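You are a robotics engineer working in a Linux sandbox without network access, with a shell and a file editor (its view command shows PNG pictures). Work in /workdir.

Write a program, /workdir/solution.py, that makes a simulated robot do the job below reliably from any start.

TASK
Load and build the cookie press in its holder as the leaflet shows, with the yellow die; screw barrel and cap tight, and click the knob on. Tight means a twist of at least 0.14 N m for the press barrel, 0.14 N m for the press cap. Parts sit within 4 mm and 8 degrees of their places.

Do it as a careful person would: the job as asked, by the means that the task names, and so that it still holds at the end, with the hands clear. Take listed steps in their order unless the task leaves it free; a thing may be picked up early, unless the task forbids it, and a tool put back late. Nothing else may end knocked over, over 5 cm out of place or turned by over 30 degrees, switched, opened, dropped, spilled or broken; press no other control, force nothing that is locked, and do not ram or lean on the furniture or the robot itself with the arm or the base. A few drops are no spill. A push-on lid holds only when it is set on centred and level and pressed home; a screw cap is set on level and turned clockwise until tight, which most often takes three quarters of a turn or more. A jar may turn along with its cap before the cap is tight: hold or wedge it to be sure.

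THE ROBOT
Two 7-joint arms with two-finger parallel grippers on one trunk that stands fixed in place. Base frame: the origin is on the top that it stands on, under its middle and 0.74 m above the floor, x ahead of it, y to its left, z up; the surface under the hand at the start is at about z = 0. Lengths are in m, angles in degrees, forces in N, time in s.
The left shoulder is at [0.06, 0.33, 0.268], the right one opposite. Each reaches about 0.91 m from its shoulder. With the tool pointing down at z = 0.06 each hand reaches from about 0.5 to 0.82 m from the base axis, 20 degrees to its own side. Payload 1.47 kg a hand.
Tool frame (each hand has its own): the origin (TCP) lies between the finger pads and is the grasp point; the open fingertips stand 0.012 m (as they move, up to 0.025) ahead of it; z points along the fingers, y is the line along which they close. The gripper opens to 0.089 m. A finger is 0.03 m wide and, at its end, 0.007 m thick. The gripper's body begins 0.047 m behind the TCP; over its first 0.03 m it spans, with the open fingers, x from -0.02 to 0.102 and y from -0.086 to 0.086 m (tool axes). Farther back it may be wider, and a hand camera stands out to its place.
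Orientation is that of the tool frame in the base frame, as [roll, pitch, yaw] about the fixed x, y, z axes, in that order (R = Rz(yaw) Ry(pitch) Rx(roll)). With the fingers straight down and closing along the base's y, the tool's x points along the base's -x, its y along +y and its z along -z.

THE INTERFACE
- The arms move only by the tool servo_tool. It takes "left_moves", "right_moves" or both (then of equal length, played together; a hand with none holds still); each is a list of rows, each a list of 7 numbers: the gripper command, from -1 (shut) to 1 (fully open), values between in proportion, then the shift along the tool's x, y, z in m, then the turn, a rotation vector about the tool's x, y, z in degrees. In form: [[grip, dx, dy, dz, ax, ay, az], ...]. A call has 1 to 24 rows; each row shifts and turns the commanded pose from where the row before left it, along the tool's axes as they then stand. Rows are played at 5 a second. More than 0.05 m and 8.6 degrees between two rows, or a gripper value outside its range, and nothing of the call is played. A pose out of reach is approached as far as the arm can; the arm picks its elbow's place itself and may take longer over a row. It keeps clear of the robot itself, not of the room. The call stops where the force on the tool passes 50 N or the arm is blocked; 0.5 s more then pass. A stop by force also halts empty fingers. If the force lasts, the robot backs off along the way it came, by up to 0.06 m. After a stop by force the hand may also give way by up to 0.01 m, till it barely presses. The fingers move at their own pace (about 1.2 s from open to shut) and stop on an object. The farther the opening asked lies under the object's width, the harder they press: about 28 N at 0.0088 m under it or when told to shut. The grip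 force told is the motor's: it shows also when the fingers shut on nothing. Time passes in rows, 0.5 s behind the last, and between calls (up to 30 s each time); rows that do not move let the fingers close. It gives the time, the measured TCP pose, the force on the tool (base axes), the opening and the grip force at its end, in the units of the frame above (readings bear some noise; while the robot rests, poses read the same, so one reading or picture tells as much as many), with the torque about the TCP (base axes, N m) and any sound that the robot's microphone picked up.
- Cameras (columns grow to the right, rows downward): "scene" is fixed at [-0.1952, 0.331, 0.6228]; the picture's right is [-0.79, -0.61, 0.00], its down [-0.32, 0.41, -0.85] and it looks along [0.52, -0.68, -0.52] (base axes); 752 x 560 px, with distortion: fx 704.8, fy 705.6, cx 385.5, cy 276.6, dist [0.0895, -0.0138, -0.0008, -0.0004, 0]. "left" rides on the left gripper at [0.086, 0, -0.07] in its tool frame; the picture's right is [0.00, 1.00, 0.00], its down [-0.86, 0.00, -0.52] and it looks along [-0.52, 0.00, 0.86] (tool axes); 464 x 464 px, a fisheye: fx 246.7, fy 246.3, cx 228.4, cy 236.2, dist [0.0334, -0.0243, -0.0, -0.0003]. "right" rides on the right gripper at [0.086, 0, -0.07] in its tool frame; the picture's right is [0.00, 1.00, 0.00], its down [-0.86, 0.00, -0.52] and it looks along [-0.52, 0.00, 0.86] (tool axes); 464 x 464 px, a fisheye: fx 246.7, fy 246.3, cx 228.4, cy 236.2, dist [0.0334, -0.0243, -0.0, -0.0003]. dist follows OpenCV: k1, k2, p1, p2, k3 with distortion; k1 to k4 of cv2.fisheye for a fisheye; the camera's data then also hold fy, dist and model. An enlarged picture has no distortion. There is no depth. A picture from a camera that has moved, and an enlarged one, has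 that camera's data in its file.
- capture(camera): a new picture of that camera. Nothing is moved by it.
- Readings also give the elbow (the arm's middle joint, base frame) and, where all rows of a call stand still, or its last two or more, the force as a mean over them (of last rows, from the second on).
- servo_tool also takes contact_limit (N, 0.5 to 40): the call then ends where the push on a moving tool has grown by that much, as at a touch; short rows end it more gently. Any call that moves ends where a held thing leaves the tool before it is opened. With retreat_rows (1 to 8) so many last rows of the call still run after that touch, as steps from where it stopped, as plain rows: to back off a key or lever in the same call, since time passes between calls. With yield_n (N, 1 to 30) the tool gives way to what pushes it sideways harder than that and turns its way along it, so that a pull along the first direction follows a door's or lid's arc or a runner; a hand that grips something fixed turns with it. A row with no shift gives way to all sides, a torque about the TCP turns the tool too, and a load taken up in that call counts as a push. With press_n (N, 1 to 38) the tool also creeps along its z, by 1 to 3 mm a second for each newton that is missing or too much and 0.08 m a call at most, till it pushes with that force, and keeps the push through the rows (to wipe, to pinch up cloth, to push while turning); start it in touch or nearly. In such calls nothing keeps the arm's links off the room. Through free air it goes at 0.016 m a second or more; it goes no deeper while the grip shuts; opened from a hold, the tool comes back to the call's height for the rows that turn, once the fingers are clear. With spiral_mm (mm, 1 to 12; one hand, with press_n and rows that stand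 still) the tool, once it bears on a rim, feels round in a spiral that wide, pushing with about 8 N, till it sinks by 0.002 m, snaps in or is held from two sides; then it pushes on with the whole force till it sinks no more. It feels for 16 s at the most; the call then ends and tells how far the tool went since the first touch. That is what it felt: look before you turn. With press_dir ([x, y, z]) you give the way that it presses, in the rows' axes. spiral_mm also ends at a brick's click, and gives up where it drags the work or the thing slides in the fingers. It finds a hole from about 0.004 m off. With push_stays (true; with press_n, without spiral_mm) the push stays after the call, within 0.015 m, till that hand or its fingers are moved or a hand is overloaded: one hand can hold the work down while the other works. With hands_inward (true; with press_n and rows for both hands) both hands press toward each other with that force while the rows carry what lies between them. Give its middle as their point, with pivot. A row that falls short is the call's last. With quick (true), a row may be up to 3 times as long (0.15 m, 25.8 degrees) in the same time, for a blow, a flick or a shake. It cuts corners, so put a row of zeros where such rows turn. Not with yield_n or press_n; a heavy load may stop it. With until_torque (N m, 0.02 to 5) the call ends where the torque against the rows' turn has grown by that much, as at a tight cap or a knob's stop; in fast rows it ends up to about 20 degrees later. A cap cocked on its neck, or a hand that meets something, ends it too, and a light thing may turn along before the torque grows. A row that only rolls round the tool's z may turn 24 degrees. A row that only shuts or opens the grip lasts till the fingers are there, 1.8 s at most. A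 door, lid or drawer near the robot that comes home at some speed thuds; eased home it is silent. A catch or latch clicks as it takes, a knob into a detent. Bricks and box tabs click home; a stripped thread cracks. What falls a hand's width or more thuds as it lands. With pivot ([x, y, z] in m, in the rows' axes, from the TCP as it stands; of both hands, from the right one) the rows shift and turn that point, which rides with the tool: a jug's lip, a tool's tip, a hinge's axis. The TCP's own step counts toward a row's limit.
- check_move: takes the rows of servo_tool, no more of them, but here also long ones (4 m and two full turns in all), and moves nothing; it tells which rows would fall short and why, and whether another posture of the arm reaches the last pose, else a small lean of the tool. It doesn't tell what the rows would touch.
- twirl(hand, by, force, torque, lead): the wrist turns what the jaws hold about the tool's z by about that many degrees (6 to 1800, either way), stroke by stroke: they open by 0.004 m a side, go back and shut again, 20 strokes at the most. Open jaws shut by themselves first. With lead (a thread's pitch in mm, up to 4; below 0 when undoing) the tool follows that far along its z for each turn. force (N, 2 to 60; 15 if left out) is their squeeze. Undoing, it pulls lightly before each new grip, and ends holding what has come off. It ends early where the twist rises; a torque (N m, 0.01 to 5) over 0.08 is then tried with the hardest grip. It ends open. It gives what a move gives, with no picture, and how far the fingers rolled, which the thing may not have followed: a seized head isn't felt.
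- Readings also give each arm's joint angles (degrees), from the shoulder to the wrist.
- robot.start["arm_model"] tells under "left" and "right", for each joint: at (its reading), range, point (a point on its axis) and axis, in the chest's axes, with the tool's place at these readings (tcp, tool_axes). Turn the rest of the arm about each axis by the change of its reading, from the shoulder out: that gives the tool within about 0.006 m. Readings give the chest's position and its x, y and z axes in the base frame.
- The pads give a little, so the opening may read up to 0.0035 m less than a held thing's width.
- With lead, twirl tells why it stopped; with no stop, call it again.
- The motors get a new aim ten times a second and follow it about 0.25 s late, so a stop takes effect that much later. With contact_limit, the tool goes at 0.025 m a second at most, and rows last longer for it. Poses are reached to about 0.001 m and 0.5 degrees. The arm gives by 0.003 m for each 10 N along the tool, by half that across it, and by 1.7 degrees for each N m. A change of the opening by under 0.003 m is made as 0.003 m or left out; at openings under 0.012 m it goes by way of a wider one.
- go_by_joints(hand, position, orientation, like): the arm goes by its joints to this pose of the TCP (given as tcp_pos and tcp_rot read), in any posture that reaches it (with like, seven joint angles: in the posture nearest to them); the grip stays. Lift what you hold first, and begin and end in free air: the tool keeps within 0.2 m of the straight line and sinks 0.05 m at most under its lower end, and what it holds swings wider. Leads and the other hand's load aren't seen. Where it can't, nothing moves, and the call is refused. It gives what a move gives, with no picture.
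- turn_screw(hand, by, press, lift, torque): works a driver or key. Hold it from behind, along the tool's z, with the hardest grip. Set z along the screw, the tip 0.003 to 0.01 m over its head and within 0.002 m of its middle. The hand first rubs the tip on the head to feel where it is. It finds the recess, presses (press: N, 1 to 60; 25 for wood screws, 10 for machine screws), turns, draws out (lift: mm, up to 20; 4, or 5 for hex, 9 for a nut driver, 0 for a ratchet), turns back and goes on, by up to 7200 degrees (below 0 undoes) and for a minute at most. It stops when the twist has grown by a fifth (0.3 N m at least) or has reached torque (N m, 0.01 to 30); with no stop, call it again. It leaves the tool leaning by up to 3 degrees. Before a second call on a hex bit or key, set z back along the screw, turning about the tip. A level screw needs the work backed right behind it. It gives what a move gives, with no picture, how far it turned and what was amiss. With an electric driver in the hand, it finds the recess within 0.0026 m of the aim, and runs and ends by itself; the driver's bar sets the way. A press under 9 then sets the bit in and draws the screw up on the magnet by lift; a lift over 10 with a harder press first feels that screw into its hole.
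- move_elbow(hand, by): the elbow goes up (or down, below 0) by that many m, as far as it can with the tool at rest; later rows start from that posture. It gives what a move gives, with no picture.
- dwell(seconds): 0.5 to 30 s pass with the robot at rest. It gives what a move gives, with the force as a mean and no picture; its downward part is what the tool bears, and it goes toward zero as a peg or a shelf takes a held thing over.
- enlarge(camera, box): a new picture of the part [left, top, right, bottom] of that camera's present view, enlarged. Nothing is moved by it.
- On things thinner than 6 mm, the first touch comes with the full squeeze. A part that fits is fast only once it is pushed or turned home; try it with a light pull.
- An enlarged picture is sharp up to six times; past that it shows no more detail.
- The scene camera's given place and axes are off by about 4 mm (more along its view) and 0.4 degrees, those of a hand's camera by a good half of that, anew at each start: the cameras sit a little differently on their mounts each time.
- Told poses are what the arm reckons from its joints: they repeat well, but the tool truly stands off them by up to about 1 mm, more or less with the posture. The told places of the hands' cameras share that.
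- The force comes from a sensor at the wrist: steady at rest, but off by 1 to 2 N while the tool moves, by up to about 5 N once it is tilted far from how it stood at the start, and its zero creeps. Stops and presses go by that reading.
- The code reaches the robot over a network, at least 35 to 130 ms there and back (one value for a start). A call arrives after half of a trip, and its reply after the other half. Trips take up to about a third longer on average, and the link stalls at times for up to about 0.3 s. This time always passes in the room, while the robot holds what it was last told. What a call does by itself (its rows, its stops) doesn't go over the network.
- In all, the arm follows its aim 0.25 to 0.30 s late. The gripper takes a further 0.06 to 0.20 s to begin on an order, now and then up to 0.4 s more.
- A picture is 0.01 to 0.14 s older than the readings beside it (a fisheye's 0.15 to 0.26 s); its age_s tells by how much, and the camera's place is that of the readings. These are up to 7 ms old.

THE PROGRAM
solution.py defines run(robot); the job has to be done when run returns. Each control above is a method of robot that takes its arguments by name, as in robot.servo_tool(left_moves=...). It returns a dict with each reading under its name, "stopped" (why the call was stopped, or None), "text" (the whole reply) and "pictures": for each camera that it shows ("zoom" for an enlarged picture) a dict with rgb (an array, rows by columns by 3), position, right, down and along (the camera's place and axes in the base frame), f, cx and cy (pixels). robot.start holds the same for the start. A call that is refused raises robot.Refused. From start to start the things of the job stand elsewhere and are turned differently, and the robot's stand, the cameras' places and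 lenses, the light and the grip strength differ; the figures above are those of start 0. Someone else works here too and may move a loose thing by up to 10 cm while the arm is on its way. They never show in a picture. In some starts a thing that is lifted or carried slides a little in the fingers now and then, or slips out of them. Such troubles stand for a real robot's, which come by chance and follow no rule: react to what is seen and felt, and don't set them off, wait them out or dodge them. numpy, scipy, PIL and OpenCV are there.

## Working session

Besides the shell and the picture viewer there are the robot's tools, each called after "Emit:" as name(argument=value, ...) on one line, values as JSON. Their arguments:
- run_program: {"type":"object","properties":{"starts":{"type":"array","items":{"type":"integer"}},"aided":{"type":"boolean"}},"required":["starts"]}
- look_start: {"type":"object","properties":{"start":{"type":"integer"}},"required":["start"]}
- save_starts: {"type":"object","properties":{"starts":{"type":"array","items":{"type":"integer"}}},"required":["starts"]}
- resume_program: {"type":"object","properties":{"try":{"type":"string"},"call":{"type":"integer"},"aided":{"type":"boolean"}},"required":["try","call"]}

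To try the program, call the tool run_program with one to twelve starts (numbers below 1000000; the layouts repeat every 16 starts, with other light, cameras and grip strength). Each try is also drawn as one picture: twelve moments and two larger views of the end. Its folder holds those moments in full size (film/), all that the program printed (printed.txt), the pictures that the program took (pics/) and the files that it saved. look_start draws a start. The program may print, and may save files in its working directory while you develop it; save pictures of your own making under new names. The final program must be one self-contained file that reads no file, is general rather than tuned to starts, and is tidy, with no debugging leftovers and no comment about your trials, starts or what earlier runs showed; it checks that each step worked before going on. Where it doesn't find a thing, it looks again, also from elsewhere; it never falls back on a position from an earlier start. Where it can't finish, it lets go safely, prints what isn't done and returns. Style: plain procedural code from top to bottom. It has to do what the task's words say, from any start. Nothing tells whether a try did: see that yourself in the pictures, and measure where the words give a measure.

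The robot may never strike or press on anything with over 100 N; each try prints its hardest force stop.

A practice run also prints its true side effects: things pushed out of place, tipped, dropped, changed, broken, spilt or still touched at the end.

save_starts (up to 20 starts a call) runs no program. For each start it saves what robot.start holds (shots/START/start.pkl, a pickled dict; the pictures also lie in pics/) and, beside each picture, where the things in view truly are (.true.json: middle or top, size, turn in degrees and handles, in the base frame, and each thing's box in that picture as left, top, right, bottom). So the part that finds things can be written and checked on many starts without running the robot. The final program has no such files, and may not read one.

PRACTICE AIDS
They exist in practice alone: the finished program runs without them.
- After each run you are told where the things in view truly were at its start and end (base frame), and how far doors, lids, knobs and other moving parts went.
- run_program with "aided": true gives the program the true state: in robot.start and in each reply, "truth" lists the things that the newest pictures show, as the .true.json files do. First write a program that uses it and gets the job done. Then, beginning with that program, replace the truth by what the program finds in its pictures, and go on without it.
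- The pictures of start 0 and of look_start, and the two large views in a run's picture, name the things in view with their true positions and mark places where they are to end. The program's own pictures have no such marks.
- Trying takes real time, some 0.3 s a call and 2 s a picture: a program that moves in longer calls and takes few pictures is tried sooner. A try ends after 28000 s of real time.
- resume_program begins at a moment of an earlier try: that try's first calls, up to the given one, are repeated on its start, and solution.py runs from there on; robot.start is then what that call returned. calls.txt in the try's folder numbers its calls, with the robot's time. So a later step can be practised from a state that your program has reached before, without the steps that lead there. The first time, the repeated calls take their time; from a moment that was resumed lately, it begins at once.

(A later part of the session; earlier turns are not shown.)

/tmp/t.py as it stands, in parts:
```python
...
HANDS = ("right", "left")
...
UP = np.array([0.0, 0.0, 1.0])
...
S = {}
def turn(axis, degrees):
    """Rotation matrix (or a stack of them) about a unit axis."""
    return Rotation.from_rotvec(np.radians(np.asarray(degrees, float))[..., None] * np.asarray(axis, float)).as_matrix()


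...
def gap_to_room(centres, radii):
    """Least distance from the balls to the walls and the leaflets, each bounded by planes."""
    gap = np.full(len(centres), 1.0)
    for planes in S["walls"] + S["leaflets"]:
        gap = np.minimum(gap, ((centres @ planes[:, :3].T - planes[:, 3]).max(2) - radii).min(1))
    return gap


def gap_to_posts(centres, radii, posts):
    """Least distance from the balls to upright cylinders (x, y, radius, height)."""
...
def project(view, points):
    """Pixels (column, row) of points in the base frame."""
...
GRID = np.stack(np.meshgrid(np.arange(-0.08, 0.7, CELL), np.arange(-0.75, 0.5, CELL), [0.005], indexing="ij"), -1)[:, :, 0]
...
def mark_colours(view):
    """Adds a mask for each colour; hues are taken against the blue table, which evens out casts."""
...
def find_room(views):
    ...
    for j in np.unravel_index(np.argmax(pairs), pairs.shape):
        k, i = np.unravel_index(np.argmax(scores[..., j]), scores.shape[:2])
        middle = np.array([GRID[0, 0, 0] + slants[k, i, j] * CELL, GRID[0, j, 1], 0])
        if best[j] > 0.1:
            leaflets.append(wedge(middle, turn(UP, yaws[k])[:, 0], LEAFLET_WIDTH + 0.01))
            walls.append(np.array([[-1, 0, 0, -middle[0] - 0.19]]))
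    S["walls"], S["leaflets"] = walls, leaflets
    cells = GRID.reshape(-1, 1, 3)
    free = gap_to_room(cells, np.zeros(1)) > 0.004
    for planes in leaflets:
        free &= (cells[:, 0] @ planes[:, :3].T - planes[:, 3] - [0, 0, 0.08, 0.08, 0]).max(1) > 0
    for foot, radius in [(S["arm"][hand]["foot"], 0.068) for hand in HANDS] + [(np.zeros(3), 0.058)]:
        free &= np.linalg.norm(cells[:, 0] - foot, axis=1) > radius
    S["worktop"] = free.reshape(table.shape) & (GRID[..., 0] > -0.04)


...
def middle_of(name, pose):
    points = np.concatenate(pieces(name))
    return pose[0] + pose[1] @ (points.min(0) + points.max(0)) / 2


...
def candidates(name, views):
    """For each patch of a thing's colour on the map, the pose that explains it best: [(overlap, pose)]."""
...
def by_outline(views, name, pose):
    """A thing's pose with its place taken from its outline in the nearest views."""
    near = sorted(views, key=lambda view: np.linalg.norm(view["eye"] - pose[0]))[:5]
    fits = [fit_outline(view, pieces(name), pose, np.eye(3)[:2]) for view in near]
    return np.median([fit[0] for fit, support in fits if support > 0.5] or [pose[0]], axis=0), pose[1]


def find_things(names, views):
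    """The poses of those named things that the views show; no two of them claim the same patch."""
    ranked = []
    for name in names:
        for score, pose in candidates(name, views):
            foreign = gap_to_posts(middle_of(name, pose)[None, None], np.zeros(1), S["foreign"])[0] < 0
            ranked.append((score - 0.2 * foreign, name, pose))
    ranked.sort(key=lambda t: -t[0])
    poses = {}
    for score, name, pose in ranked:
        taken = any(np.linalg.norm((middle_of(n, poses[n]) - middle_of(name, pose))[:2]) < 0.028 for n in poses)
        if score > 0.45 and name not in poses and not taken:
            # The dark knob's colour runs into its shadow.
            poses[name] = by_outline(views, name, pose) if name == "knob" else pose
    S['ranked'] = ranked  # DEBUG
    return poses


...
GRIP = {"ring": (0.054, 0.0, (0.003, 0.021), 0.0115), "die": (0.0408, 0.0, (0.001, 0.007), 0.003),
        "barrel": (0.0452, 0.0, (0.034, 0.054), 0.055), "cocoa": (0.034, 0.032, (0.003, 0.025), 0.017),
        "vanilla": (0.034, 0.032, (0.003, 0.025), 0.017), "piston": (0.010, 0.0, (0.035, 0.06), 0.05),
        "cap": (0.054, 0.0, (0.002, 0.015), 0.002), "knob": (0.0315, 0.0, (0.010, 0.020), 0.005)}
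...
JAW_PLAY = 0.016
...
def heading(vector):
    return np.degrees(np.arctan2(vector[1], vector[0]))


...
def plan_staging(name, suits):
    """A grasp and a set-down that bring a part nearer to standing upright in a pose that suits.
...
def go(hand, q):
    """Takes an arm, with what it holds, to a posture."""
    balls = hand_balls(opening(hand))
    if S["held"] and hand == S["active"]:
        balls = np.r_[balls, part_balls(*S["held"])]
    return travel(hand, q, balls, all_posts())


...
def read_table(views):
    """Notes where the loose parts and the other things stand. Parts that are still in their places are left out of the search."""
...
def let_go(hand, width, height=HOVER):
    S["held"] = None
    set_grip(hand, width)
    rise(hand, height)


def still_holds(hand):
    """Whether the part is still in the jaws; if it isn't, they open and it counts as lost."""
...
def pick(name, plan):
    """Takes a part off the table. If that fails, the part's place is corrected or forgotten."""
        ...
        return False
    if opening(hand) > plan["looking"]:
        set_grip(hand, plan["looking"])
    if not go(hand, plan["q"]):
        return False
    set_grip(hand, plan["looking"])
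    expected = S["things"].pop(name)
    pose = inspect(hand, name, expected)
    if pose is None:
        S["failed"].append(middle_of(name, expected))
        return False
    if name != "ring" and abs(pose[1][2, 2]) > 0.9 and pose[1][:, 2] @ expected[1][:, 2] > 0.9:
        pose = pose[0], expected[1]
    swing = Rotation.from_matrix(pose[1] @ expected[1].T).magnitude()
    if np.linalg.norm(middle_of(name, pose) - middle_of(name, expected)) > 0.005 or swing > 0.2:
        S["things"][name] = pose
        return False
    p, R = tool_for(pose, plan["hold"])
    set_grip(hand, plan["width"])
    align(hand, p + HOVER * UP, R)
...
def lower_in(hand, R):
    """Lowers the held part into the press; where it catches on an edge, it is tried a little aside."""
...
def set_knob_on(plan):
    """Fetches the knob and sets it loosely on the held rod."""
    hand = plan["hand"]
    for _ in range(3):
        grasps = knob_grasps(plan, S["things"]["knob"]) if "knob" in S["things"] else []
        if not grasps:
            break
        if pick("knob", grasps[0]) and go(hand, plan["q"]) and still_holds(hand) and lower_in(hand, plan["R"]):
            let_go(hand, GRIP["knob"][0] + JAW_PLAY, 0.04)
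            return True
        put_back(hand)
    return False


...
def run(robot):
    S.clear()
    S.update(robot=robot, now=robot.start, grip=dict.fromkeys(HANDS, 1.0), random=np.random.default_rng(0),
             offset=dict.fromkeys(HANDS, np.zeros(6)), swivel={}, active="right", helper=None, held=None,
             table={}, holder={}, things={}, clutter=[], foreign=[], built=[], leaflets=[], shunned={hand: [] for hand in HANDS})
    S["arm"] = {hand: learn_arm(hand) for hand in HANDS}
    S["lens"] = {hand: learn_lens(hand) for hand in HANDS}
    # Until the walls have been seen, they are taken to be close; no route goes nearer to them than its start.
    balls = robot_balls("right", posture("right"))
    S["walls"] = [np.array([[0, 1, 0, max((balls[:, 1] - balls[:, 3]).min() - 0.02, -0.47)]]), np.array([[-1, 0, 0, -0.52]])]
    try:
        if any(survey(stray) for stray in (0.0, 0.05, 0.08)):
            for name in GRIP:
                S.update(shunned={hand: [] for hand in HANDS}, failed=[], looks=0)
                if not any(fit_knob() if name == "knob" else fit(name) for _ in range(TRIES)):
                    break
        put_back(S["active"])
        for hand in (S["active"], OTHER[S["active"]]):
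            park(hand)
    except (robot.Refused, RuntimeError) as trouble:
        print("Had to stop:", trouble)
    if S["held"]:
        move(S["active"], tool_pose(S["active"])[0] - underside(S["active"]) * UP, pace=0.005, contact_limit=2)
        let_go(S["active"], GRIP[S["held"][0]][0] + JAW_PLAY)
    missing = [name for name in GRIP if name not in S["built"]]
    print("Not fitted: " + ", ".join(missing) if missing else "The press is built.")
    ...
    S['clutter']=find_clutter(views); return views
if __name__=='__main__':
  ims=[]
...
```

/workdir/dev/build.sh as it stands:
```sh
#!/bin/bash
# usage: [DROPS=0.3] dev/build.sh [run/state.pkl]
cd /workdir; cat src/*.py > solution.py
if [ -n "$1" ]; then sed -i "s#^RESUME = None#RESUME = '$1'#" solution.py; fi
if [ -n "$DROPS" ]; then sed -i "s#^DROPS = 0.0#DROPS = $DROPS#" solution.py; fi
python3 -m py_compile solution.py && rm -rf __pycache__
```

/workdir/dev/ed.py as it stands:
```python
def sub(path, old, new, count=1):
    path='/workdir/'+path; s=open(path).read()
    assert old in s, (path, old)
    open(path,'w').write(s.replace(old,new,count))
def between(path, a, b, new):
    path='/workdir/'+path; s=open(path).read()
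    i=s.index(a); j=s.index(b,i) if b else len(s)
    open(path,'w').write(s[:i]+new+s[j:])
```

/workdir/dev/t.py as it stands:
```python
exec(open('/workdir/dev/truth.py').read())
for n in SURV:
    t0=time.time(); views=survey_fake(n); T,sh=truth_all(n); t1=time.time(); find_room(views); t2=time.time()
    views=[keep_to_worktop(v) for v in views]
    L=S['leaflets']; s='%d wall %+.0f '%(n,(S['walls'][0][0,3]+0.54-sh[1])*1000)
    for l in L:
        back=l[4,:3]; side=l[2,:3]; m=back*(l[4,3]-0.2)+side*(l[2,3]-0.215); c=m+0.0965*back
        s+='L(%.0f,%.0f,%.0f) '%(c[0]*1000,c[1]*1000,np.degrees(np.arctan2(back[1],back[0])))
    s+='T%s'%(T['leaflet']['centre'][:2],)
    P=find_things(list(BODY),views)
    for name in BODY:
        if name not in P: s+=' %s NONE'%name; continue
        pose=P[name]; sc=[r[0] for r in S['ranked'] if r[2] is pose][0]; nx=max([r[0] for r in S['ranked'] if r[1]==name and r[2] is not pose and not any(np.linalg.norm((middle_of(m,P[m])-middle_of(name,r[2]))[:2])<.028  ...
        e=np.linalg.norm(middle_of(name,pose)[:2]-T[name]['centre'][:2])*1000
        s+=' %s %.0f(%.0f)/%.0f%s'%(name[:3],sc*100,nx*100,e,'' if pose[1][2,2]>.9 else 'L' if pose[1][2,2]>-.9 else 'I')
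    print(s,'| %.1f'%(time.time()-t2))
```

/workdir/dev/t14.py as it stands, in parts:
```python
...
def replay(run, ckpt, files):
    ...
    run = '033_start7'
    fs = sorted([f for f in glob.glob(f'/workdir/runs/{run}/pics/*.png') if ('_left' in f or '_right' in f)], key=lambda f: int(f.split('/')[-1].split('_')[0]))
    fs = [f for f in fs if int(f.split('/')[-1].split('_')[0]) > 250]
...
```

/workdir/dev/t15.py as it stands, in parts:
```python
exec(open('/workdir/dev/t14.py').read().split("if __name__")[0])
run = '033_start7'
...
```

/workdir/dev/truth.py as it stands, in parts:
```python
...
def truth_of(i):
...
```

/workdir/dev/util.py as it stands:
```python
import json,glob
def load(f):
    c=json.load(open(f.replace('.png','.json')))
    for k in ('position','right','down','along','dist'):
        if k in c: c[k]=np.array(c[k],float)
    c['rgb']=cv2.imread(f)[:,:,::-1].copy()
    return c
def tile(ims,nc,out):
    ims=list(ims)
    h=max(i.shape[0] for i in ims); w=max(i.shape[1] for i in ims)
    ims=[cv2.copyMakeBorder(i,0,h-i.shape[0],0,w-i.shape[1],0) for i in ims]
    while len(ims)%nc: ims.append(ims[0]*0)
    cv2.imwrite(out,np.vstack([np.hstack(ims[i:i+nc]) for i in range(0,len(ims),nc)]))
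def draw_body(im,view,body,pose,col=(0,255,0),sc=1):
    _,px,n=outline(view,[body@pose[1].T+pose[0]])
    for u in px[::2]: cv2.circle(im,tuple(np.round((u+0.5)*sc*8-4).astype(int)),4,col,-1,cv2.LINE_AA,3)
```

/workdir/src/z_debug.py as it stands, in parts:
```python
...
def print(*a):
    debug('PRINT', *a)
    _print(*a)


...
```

```bash
cd /workdir; cat > dev/t21.py <<'EOF'
exec(open('/workdir/dev/truth.py').read())
for d in sorted(glob.glob('/workdir/runs/04[12]_start*')):
    n=int(d.split('start')[1]); f=sorted(glob.glob(d+'/s*_ring.pkl'))[0]
    s=pickle.load(open(f,'rb')); T,sh=truth_of(n)
    out=''
    for planes in s['leaflets']:
        back=planes[4,:3]; side=planes[2,:3]
        b=planes[4,3]-0.2; sd=(planes[2,3]-planes[3,3])/2
        m=back*b+side*sd
        t=T['leaflet'] if m[1]<0.1 else dict(centre=[0.622+sh[0],0.34+sh[1],0],yaw=-90)
        tb=turn(UP,t['yaw']+90.)[:,0]; d_=m-np.array(t['centre'])
        out+=' | back %.0f side %.0f yaw %.0f'%(d_@tb*1000,d_@np.cross(UP,tb)*1000,heading(back)-t['yaw']-90)
    print(n,out,'walls',[np.round(w[0,3],3) for w in s['walls']], T['leaflet']['size'])
EOF
cat src/[a-i]_*.py dev/t21.py > /tmp/t.py; python3 /tmp/t.py
```

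```text
15  | back -97 side -1 yaw 1 | back -96 side -2 yaw 0 walls [np.float64(-0.534), np.float64(-0.676), np.float64(-0.716)] [0.42, 0.193, 0.265]
31  | back -99 side -3 yaw 1 | back -96 side -6 yaw 0 walls [np.float64(-0.534), np.float64(-0.674), np.float64(-0.716)] [0.42, 0.193, 0.265]
100  | back -99 side 1 yaw 0 | back -94 side -6 yaw 0 walls [np.float64(-0.532), np.float64(-0.693), np.float64(-0.718)] [0.42, 0.193, 0.265]
101  | back -96 side -2 yaw 1 | back -96 side -4 yaw 0 walls [np.float64(-0.536), np.float64(-0.697), np.float64(-0.716)] [0.42, 0.193, 0.265]
102  | back -98 side 2 yaw 0 | back -101 side -2 yaw 2 walls [np.float64(-0.484), np.float64(-0.664), np.float64(-0.661)] [0.42, 0.193, 0.265]
103  | back -101 side -3 yaw 1 | back -100 side -4 yaw 0 walls [np.float64(-0.532), np.float64(-0.71), np.float64(-0.712)] [0.42, 0.193, 0.265]
104  | back -95 side 5 yaw -1 | back -94 side -2 yaw 0 walls [np.float64(-0.532), np.float64(-0.619), np.float64(-0.618)] [0.42, 0.193, 0.265]
105  | back -99 side 2 yaw 0 | back -98 side -10 yaw 0 walls [np.float64(-0.532), np.float64(-0.694), np.float64(-0.714)] [0.42, 0.193, 0.265]
106  | back -95 side 0 yaw 0 | back -97 side -2 yaw 1 walls [np.float64(-0.486), np.float64(-0.62), np.float64(-0.615)] [0.42, 0.193, 0.265]
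107  | back -96 side -1 yaw 0 | back -96 side -4 yaw 0 walls [np.float64(-0.536), np.float64(-0.67), np.float64(-0.666)] [0.42, 0.193, 0.265]
108  | back -98 side -2 yaw 0 | back -96 side -6 yaw 0 walls [np.float64(-0.534), np.float64(-0.714), np.float64(-0.716)] [0.42, 0.193, 0.265]
109  | back -99 side 0 yaw 1 | back -100 side -8 yaw 1 walls [np.float64(-0.532), np.float64(-0.713), np.float64(-0.712)] [0.42, 0.193, 0.265]
110  | back -98 side 2 yaw 0 | back -98 side -4 yaw 0 walls [np.float64(-0.484), np.float64(-0.664), np.float64(-0.664)] [0.42, 0.193, 0.265]
112  | back -96 side 0 yaw 1 | back -100 side -2 yaw 0 walls [np.float64(-0.536), np.float64(-0.719), np.float64(-0.712)] [0.42, 0.193, 0.265]
```

```bash
cd /workdir; python3 - <<'EOF'
exec(open('/workdir/dev/ed.py').read())
sub('src/f_find.py','''    free = gap_to_room(cells, np.zeros(1)) > 0.004
    for planes in leaflets:
        free &= (cells[:, 0] @ planes[:, :3].T - planes[:, 3] - [0, 0, 0.08, 0.08, 0]).max(1) > 0
''','''    free = gap_to_room(cells, np.zeros(1)) > 0.004
''')
EOF
cat dev/t16.py; cat > dev/t22.py <<'EOF'
exec(open('/workdir/dev/t14.py').read().split("if __name__")[0])
def pics(run, a, b):
    fs = sorted([f for f in glob.glob(f'/workdir/runs/{run}/pics/*.png') if ('_left' in f or '_right' in f)], key=lambda f: int(f.split('/')[-1].split('_')[0]))
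    return [f for f in fs if a < int(f.split('/')[-1].split('_')[0]) <= b]
run='042_start102'
for a,b in ((446,472),(472,498),(498,525)):
    views = replay(run, 's525_knob.pkl', pics(run,a,b))
    keep=S['worktop'].copy()
    vs=[mark_colours(dict(v)) for v in views]
    w,l=S['walls'],S['leaflets']
    cells = GRID.reshape(-1, 1, 3)
    S['worktop']|=((gap_to_room(cells, np.zeros(1)) > 0.004).reshape(GRID.shape[:2]))&(GRID[...,0]>0.35)
    read_table(views)
    print(len(views),[(round(s, 2), n, np.round(middle_of(n, p) * 1000), p[1][2, 2]) for s, n, p in S['ranked']])
    if 'knob' in S['things']:
        S.update(shunned={h:[] for h in HANDS})
        a=plan_staging('knob',anywhere)
        print(a and (a['hand'],a['merit'],a['lean'],a['tilt'],a['width']), len(S['clutter']))
ims=[]
for v in views:
    c = project(v, np.array([0.468,-0.377,0.016])).astype(int)
    a = v['rgb'][:, :, ::-1].copy(); b = np.dstack([v['table'] * 200, v['dark'] * 255, v['dark'] * 255 + (1 - v['clear']) * 100]).clip(0, 255).astype(np.uint8)
    ims += [cv2.resize(cv2.getRectSubPix(x, (60, 60), tuple(map(float, c))), (180, 180), interpolation=cv2.INTER_NEAREST) for x in (a, b)]
tile(ims, 8, 'v/a.png')
EOF
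cat src/[a-i]_*.py dev/t22.py > /tmp/t.py; python3 /tmp/t.py
```

```text
exec(open('/workdir/dev/truth.py').read())
for n in SURV:
    views=survey_fake(n); S.update(foreign=[],shunned={h:[] for h in HANDS}); find_room(views); views=[keep_to_worktop(v) for v in views]
    P=find_things(list(BODY),views); T,sh=truth_all(n); s='%d wall %.3f: '%(n,S['walls'][0][0,3])
    for name in BODY:
        if name not in P: s+=' %s MISSING'%name; continue
        sc=[r[0] for r in S['ranked'] if r[1]==name]
        e=np.linalg.norm(middle_of(name,P[name])[:2]-T[name]['centre'][:2])*1000 if name in T else -1
        s+=' %s %.0f/%.0f e%.0f u%.0f'%(name[:3],sc[0]*100,100*(sc[1] if len(sc)>1 else 0),e,P[name][1][2,2])
    print(s, 'front', [round(-w[0,3],3) for w in S['walls'][1:]],flush=True)
things 
0 []
things 
0 []
things knob 465 -376 1;
8 [(np.float64(0.69), 'knob', array([ 467., -377.,   12.]), np.float64(1.0)), (np.float64(0.38), 'knob', array([ 591., -369.,   12.]), np.float64(1.0)), (np.float64(0.05), 'knob', array([194., 250.,  12.]), np.float64(1.0))]
('right', np.float64(0.016601277219270908), np.float64(0.0), np.float64(0.0), 0.0475) 21
```

```bash
cd /workdir; cat src/[a-i]_*.py dev/t16.py > /tmp/t.py; time python3 /tmp/t.py; ls runs/042_start102/pics | wc -l
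```

```text
16 wall -0.532:  hol 93/50 e0 u1 rin 76/67 e1 u1 die 90/50 e0 u1 bar 88/30 e1 u0 coc 78/0 e0 u1 van 88/0 e1 u1 pis 82/51 e1 u1 cap 91/64 e1 u1 kno 73/66 e640 u0 front [np.float64(0.717), np.float64(0.716)]
17 wall -0.528:  hol 92/51 e1 u1 rin 80/55 e0 u1 die 89/50 e2 u1 bar 90/18 e1 u0 coc 77/59 e3 u1 van 88/0 e2 u1 pis 81/50 e3 u1 cap 92/64 e2 u1 kno 75/62 e2 u1 front [np.float64(0.711), np.float64(0.716)]
18 wall -0.626:  hol 86/77 e2 u1 rin 67/65 e3 u1 die 76/61 e1 u1 bar 83/42 e1 u0 coc 73/0 e2 u1 van 75/0 e3 u1 pis 74/65 e2 u1 cap 81/69 e6 u1 kno 63/23 e2 u1 front [np.float64(0.705), np.float64(0.71)]
19 wall -0.630:  hol 92/58 e1 u1 rin 76/53 e1 u1 die 91/65 e2 u1 bar 94/45 e1 u0 coc 75/0 e2 u1 van 86/0 e2 u1 pis 84/69 e1 u1 cap 93/72 e2 u1 kno 71/41 e5 u1 front [np.float64(0.71), np.float64(0.712)]
20 wall -0.532:  hol 92/50 e2 u1 rin 79/76 e1 u1 die 88/49 e2 u1 bar 88/31 e3 u0 coc 80/52 e3 u1 van 87/0 e2 u1 pis 80/50 e2 u1 cap 89/64 e0 u1 kno 74/65 e1 u1 front [np.float64(0.69), np.float64(0.716)]
21 wall -0.534:  hol 89/50 e3 u1 rin 72/65 e3 u1 die 79/48 e3 u1 bar 82/42 e3 u0 coc 74/0 e2 u1 van 79/0 e3 u1 pis 73/52 e0 u1 cap 83/63 e1 u1 kno 67/58 e3 u1 front [np.float64(0.693), np.float64(0.714)]
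22 wall -0.484:  hol 94/52 e1 u1 rin 80/66 e2 u1 die 91/50 e1 u1 bar 90/49 e1 u0 coc 77/0 e1 u1 van 87/0 e1 u1 pis 82/52 e1 u1 cap 91/69 e2 u1 kno 80/51 e0 u1 front [np.float64(0.664), np.float64(0.666)]
23 wall -0.536:  hol 92/50 e1 u1 rin 69/63 e3 u1 die 70/45 e2 u1 bar 82/31 e3 u0 coc 79/53 e2 u1 van 87/0 e2 u1 pis 81/51 e2 u1 cap 87/60 e2 u1 kno 73/27 e0 u1 front [np.float64(0.712), np.float64(0.718)]
24 wall -0.534:  hol 86/50 e2 u1 rin 66/61 e3 u1 die 76/59 e3 u1 bar 84/30 e1 u0 coc 70/0 e3 u1 van 80/0 e1 u1 pis 74/50 e4 u1 cap 84/57 e2 u1 kno 60/20 e2 u1 front [np.float64(0.618), np.float64(0.614)]
25 wall -0.532:  hol 92/50 e1 u1 rin 73/53 e3 u1 die 86/46 e2 u1 bar 89/30 e3 u1 coc 78/54 e2 u1 van 86/0 e1 u1 pis 80/41 e1 u1 cap 92/65 e1 u1 kno 72/37 e0 u1 front [np.float64(0.696), np.float64(0.719)]
26 wall -0.486:  hol 90/51 e2 u1 rin 74/66 e2 u1 die 80/46 e1 u1 bar 86/30 e1 u0 coc 62/0 e0 u1 van 81/0 e2 u1 pis 80/52 e2 u1 cap 85/60 e3 u1 kno 71/29 e2 u1 front [np.float64(0.62), np.float64(0.613)]
27 wall -0.534:  hol 89/73 e2 u1 rin 77/72 e3 u1 die 87/55 e1 u1 bar 86/28 e1 u0 coc 77/0 e2 u1 van 78/0 e0 u1 pis 75/52 e1 u1 cap 84/65 e3 u1 kno 72/56 e1 u1 front [np.float64(0.67), np.float64(0.664)]
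30 wall -0.486:  hol 94/51 e2 u1 rin 77/56 e3 u1 die 90/51 e1 u1 bar 91/16 e2 u0 coc 81/58 e2 u1 van 88/0 e3 u1 pis 81/51 e2 u1 cap 91/62 e3 u1 kno 67/26 e0 u1 front [np.float64(0.666), np.float64(0.666)]
31 wall -0.534:  hol 92/88 e2 u1 rin 76/54 e3 u1 die 86/45 e2 u1 bar 90/31 e3 u0 coc 79/55 e2 u1 van 87/0 e2 u1 pis 80/50 e2 u1 cap 91/66 e1 u1 kno 64/28 e3 u1 front [np.float64(0.676), np.float64(0.714)]
328
real	0m44.831s
user	0m45.484s
sys	0m0.778s
```

View /workdir/v/a.png

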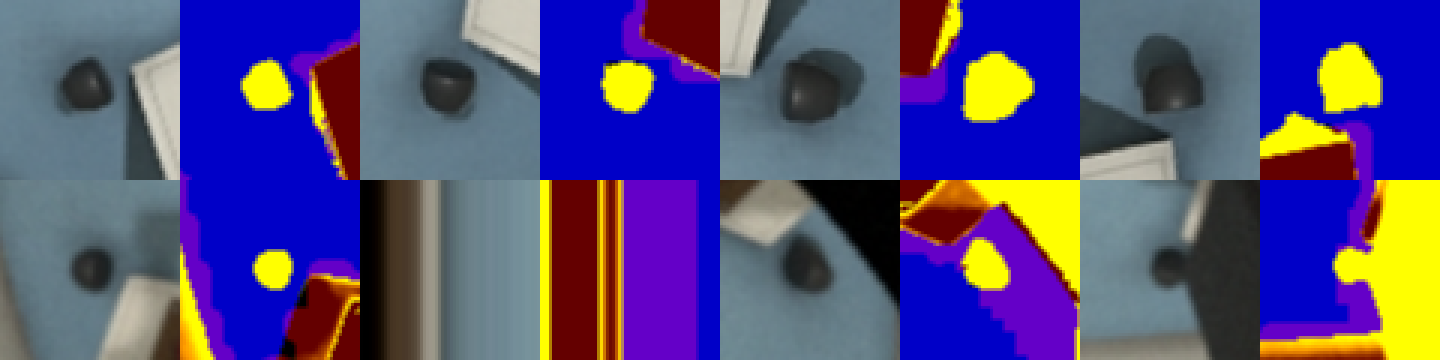

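```bash
cd /workdir; python3 - <<'EOF'
exec(open('/workdir/dev/ed.py').read())
between('src/f_find.py','def find_things(names, views):','    return poses\n','''def doubt(middle):
    """How much less likely a find is at a place: among the leaflets' shadows, or where a close look found nothing."""
    shady = any((planes[:, :3] @ middle - planes[:, 3] - [0, 0, 0.08, 0.08, 0]).max() < 0 for planes in S["leaflets"])
    return 0.25 * shady + 0.15 * np.sum(np.linalg.norm(np.reshape(S["blanks"], (-1, 3)) - middle, axis=1) < 0.02)


def find_things(names, views):
    """The poses of those named things that the views show; no two of them claim the same patch."""
    ranked = []
    for name in names:
        for score, pose in candidates(name, views):
            middle = middle_of(name, pose)
            score -= 0.2 * (gap_to_posts(middle[None, None], np.zeros(1), S["foreign"])[0] < 0)
            if score > 0.45:
                ranked.append((score - doubt(middle), name, pose))
    ranked.sort(key=lambda t: -t[0])
    poses = {}
    for _, name, pose in ranked:
        taken = any(np.linalg.norm((middle_of(n, poses[n]) - middle_of(name, pose))[:2]) < 0.028 for n in poses)
        if name not in poses and not taken:
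            # The dark knob's colour runs into its shadow.
            poses[name] = by_outline(views, name, pose) if name == "knob" else pose
    S['ranked'] = ranked  # DEBUG
''')
sub('src/h_hold.py','''    if pose is None:
        S["failed"].append(middle_of(name, expected))
''','''    if pose is None:
        S["failed"].append(middle_of(name, expected))
        S["blanks"].append(middle_of(name, expected))
''')
sub('src/i_build.py','clutter=[], foreign=[], built=[],','clutter=[], foreign=[], blanks=[], built=[],')
sub('src/i_build.py','failed=[], looks=0)','failed=[], blanks=[], looks=0)')
sub('src/i_build.py','''    """Fetches the knob and sets it loosely on the held rod."""''','''    """Fetches the knob and sets it loosely on the held rod; where it slips out over the rod, it may be on it too."""''')
sub('src/i_build.py','''        if pick("knob", grasps[0]) and go(hand, plan["q"]) and still_holds(hand) and lower_in(hand, plan["R"]):
            let_go(hand, GRIP["knob"][0] + JAW_PLAY, 0.04)
            return True
''','''        if pick("knob", grasps[0]) and go(hand, plan["q"]) and still_holds(hand):
            if lower_in(hand, plan["R"]) or not S["held"]:
                let_go(hand, GRIP["knob"][0] + JAW_PLAY, 0.04)
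                return True
''')
EOF
sed -n '/^def doubt/,$p' src/f_find.py; sed -i 's/S.update(foreign=\[\],/S.update(foreign=[],blanks=[],/' dev/t16.py dev/t4.py; cat src/[a-i]_*.py dev/t16.py > /tmp/t.py; time python3 /tmp/t.py | cut -c1-200
```

```text
def doubt(middle):
    """How much less likely a find is at a place: among the leaflets' shadows, or where a close look found nothing."""
    shady = any((planes[:, :3] @ middle - planes[:, 3] - [0, 0, 0.08, 0.08, 0]).max() < 0 for planes in S["leaflets"])
    return 0.25 * shady + 0.15 * np.sum(np.linalg.norm(np.reshape(S["blanks"], (-1, 3)) - middle, axis=1) < 0.02)


def find_things(names, views):
    """The poses of those named things that the views show; no two of them claim the same patch."""
    ranked = []
    for name in names:
        for score, pose in candidates(name, views):
            middle = middle_of(name, pose)
            score -= 0.2 * (gap_to_posts(middle[None, None], np.zeros(1), S["foreign"])[0] < 0)
            if score > 0.45:
                ranked.append((score - doubt(middle), name, pose))
    ranked.sort(key=lambda t: -t[0])
    poses = {}
    for _, name, pose in ranked:
        taken = any(np.linalg.norm((middle_of(n, poses[n]) - middle_of(name, pose))[:2]) < 0.028 for n in poses)
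        if name not in poses and not taken:
            # The dark knob's colour runs into its shadow.
            poses[name] = by_outline(views, name, pose) if name == "knob" else pose
    S['ranked'] = ranked  # DEBUG
    return poses
16 wall -0.532:  hol 93/50 e0 u1 rin 76/67 e1 u1 die 90/50 e0 u1 bar 88/0 e1 u0 coc 78/0 e0 u1 van 88/0 e1 u1 pis 82/51 e1 u1 cap 91/64 e1 u1 kno 66/48 e2 u1 front [np.float64(0.717), np.float64(0.716
17 wall -0.528:  hol 92/51 e1 u1 rin 80/55 e0 u1 die 89/50 e2 u1 bar 90/0 e1 u0 coc 77/59 e3 u1 van 88/0 e2 u1 pis 81/50 e3 u1 cap 92/64 e2 u1 kno 75/37 e2 u1 front [np.float64(0.711), np.float64(0.71
18 wall -0.626:  hol 86/77 e2 u1 rin 67/65 e3 u1 die 76/61 e1 u1 bar 83/0 e1 u0 coc 73/0 e2 u1 van 75/0 e3 u1 pis 74/65 e2 u1 cap 81/69 e6 u1 kno 63/0 e2 u1 front [np.float64(0.705), np.float64(0.71)]
19 wall -0.630:  hol 92/58 e1 u1 rin 76/53 e1 u1 die 91/65 e2 u1 bar 94/45 e1 u0 coc 75/0 e2 u1 van 86/0 e2 u1 pis 84/69 e1 u1 cap 93/72 e2 u1 kno 71/0 e5 u1 front [np.float64(0.71), np.float64(0.712)
20 wall -0.532:  hol 92/50 e2 u1 rin 79/76 e1 u1 die 88/49 e2 u1 bar 88/0 e3 u0 coc 80/52 e3 u1 van 87/0 e2 u1 pis 80/50 e2 u1 cap 89/64 e0 u1 kno 74/40 e1 u1 front [np.float64(0.69), np.float64(0.716
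21 wall -0.534:  hol 89/50 e3 u1 rin 72/65 e3 u1 die 79/48 e3 u1 bar 82/0 e3 u0 coc 74/0 e2 u1 van 79/0 e3 u1 pis 73/52 e0 u1 cap 83/63 e1 u1 kno 67/33 e3 u1 front [np.float64(0.693), np.float64(0.714
22 wall -0.484:  hol 94/52 e1 u1 rin 80/66 e2 u1 die 91/50 e1 u1 bar 90/49 e1 u0 coc 77/0 e1 u1 van 87/0 e1 u1 pis 82/52 e1 u1 cap 91/69 e2 u1 kno 80/51 e0 u1 front [np.float64(0.664), np.float64(0.66
23 wall -0.536:  hol 92/50 e1 u1 rin 69/63 e3 u1 die 70/45 e2 u1 bar 82/0 e3 u0 coc 79/53 e2 u1 van 87/0 e2 u1 pis 81/51 e2 u1 cap 87/60 e2 u1 kno 73/0 e0 u1 front [np.float64(0.712), np.float64(0.718
24 wall -0.534:  hol 86/50 e2 u1 rin 66/61 e3 u1 die 76/59 e3 u1 bar 84/0 e1 u0 coc 70/0 e3 u1 van 80/0 e1 u1 pis 74/50 e4 u1 cap 84/57 e2 u1 kno 60/0 e2 u1 front [np.float64(0.618), np.float64(0.614)
25 wall -0.532:  hol 92/50 e1 u1 rin 73/53 e3 u1 die 86/46 e2 u1 bar 89/0 e3 u1 coc 78/54 e2 u1 van 86/0 e1 u1 pis 80/0 e1 u1 cap 92/65 e1 u1 kno 72/0 e0 u1 front [np.float64(0.696), np.float64(0.719)
26 wall -0.486:  hol 90/51 e2 u1 rin 74/66 e2 u1 die 80/46 e1 u1 bar 86/0 e1 u0 coc 62/0 e0 u1 van 81/0 e2 u1 pis 80/52 e2 u1 cap 85/60 e3 u1 kno 71/0 e2 u1 front [np.float64(0.62), np.float64(0.613)]
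27 wall -0.534:  hol 89/73 e2 u1 rin 77/72 e3 u1 die 87/55 e1 u1 bar 86/0 e1 u0 coc 77/0 e2 u1 van 78/0 e0 u1 pis 75/52 e1 u1 cap 84/65 e3 u1 kno 72/31 e1 u1 front [np.float64(0.67), np.float64(0.664)
30 wall -0.486:  hol 94/51 e2 u1 rin 77/56 e3 u1 die 90/51 e1 u1 bar 91/0 e2 u0 coc 81/58 e2 u1 van 88/0 e3 u1 pis 81/51 e2 u1 cap 91/62 e3 u1 kno 67/0 e0 u1 front [np.float64(0.666), np.float64(0.666
31 wall -0.534:  hol 92/88 e2 u1 rin 76/54 e3 u1 die 86/0 e2 u1 bar 90/0 e3 u0 coc 79/55 e2 u1 van 87/0 e2 u1 pis 80/50 e2 u1 cap 91/66 e1 u1 kno 64/0 e3 u1 front [np.float64(0.676), np.float64(0.714)
real	0m52.781s
user	0m50.493s
sys	0m0.999s
```

```bash
cd /workdir; DROPS=0.3 dev/build.sh; grep -n "^DROPS\|^RESUME" solution.py
```

```text
1910:RESUME = None
1911:DROPS = 0.3
```

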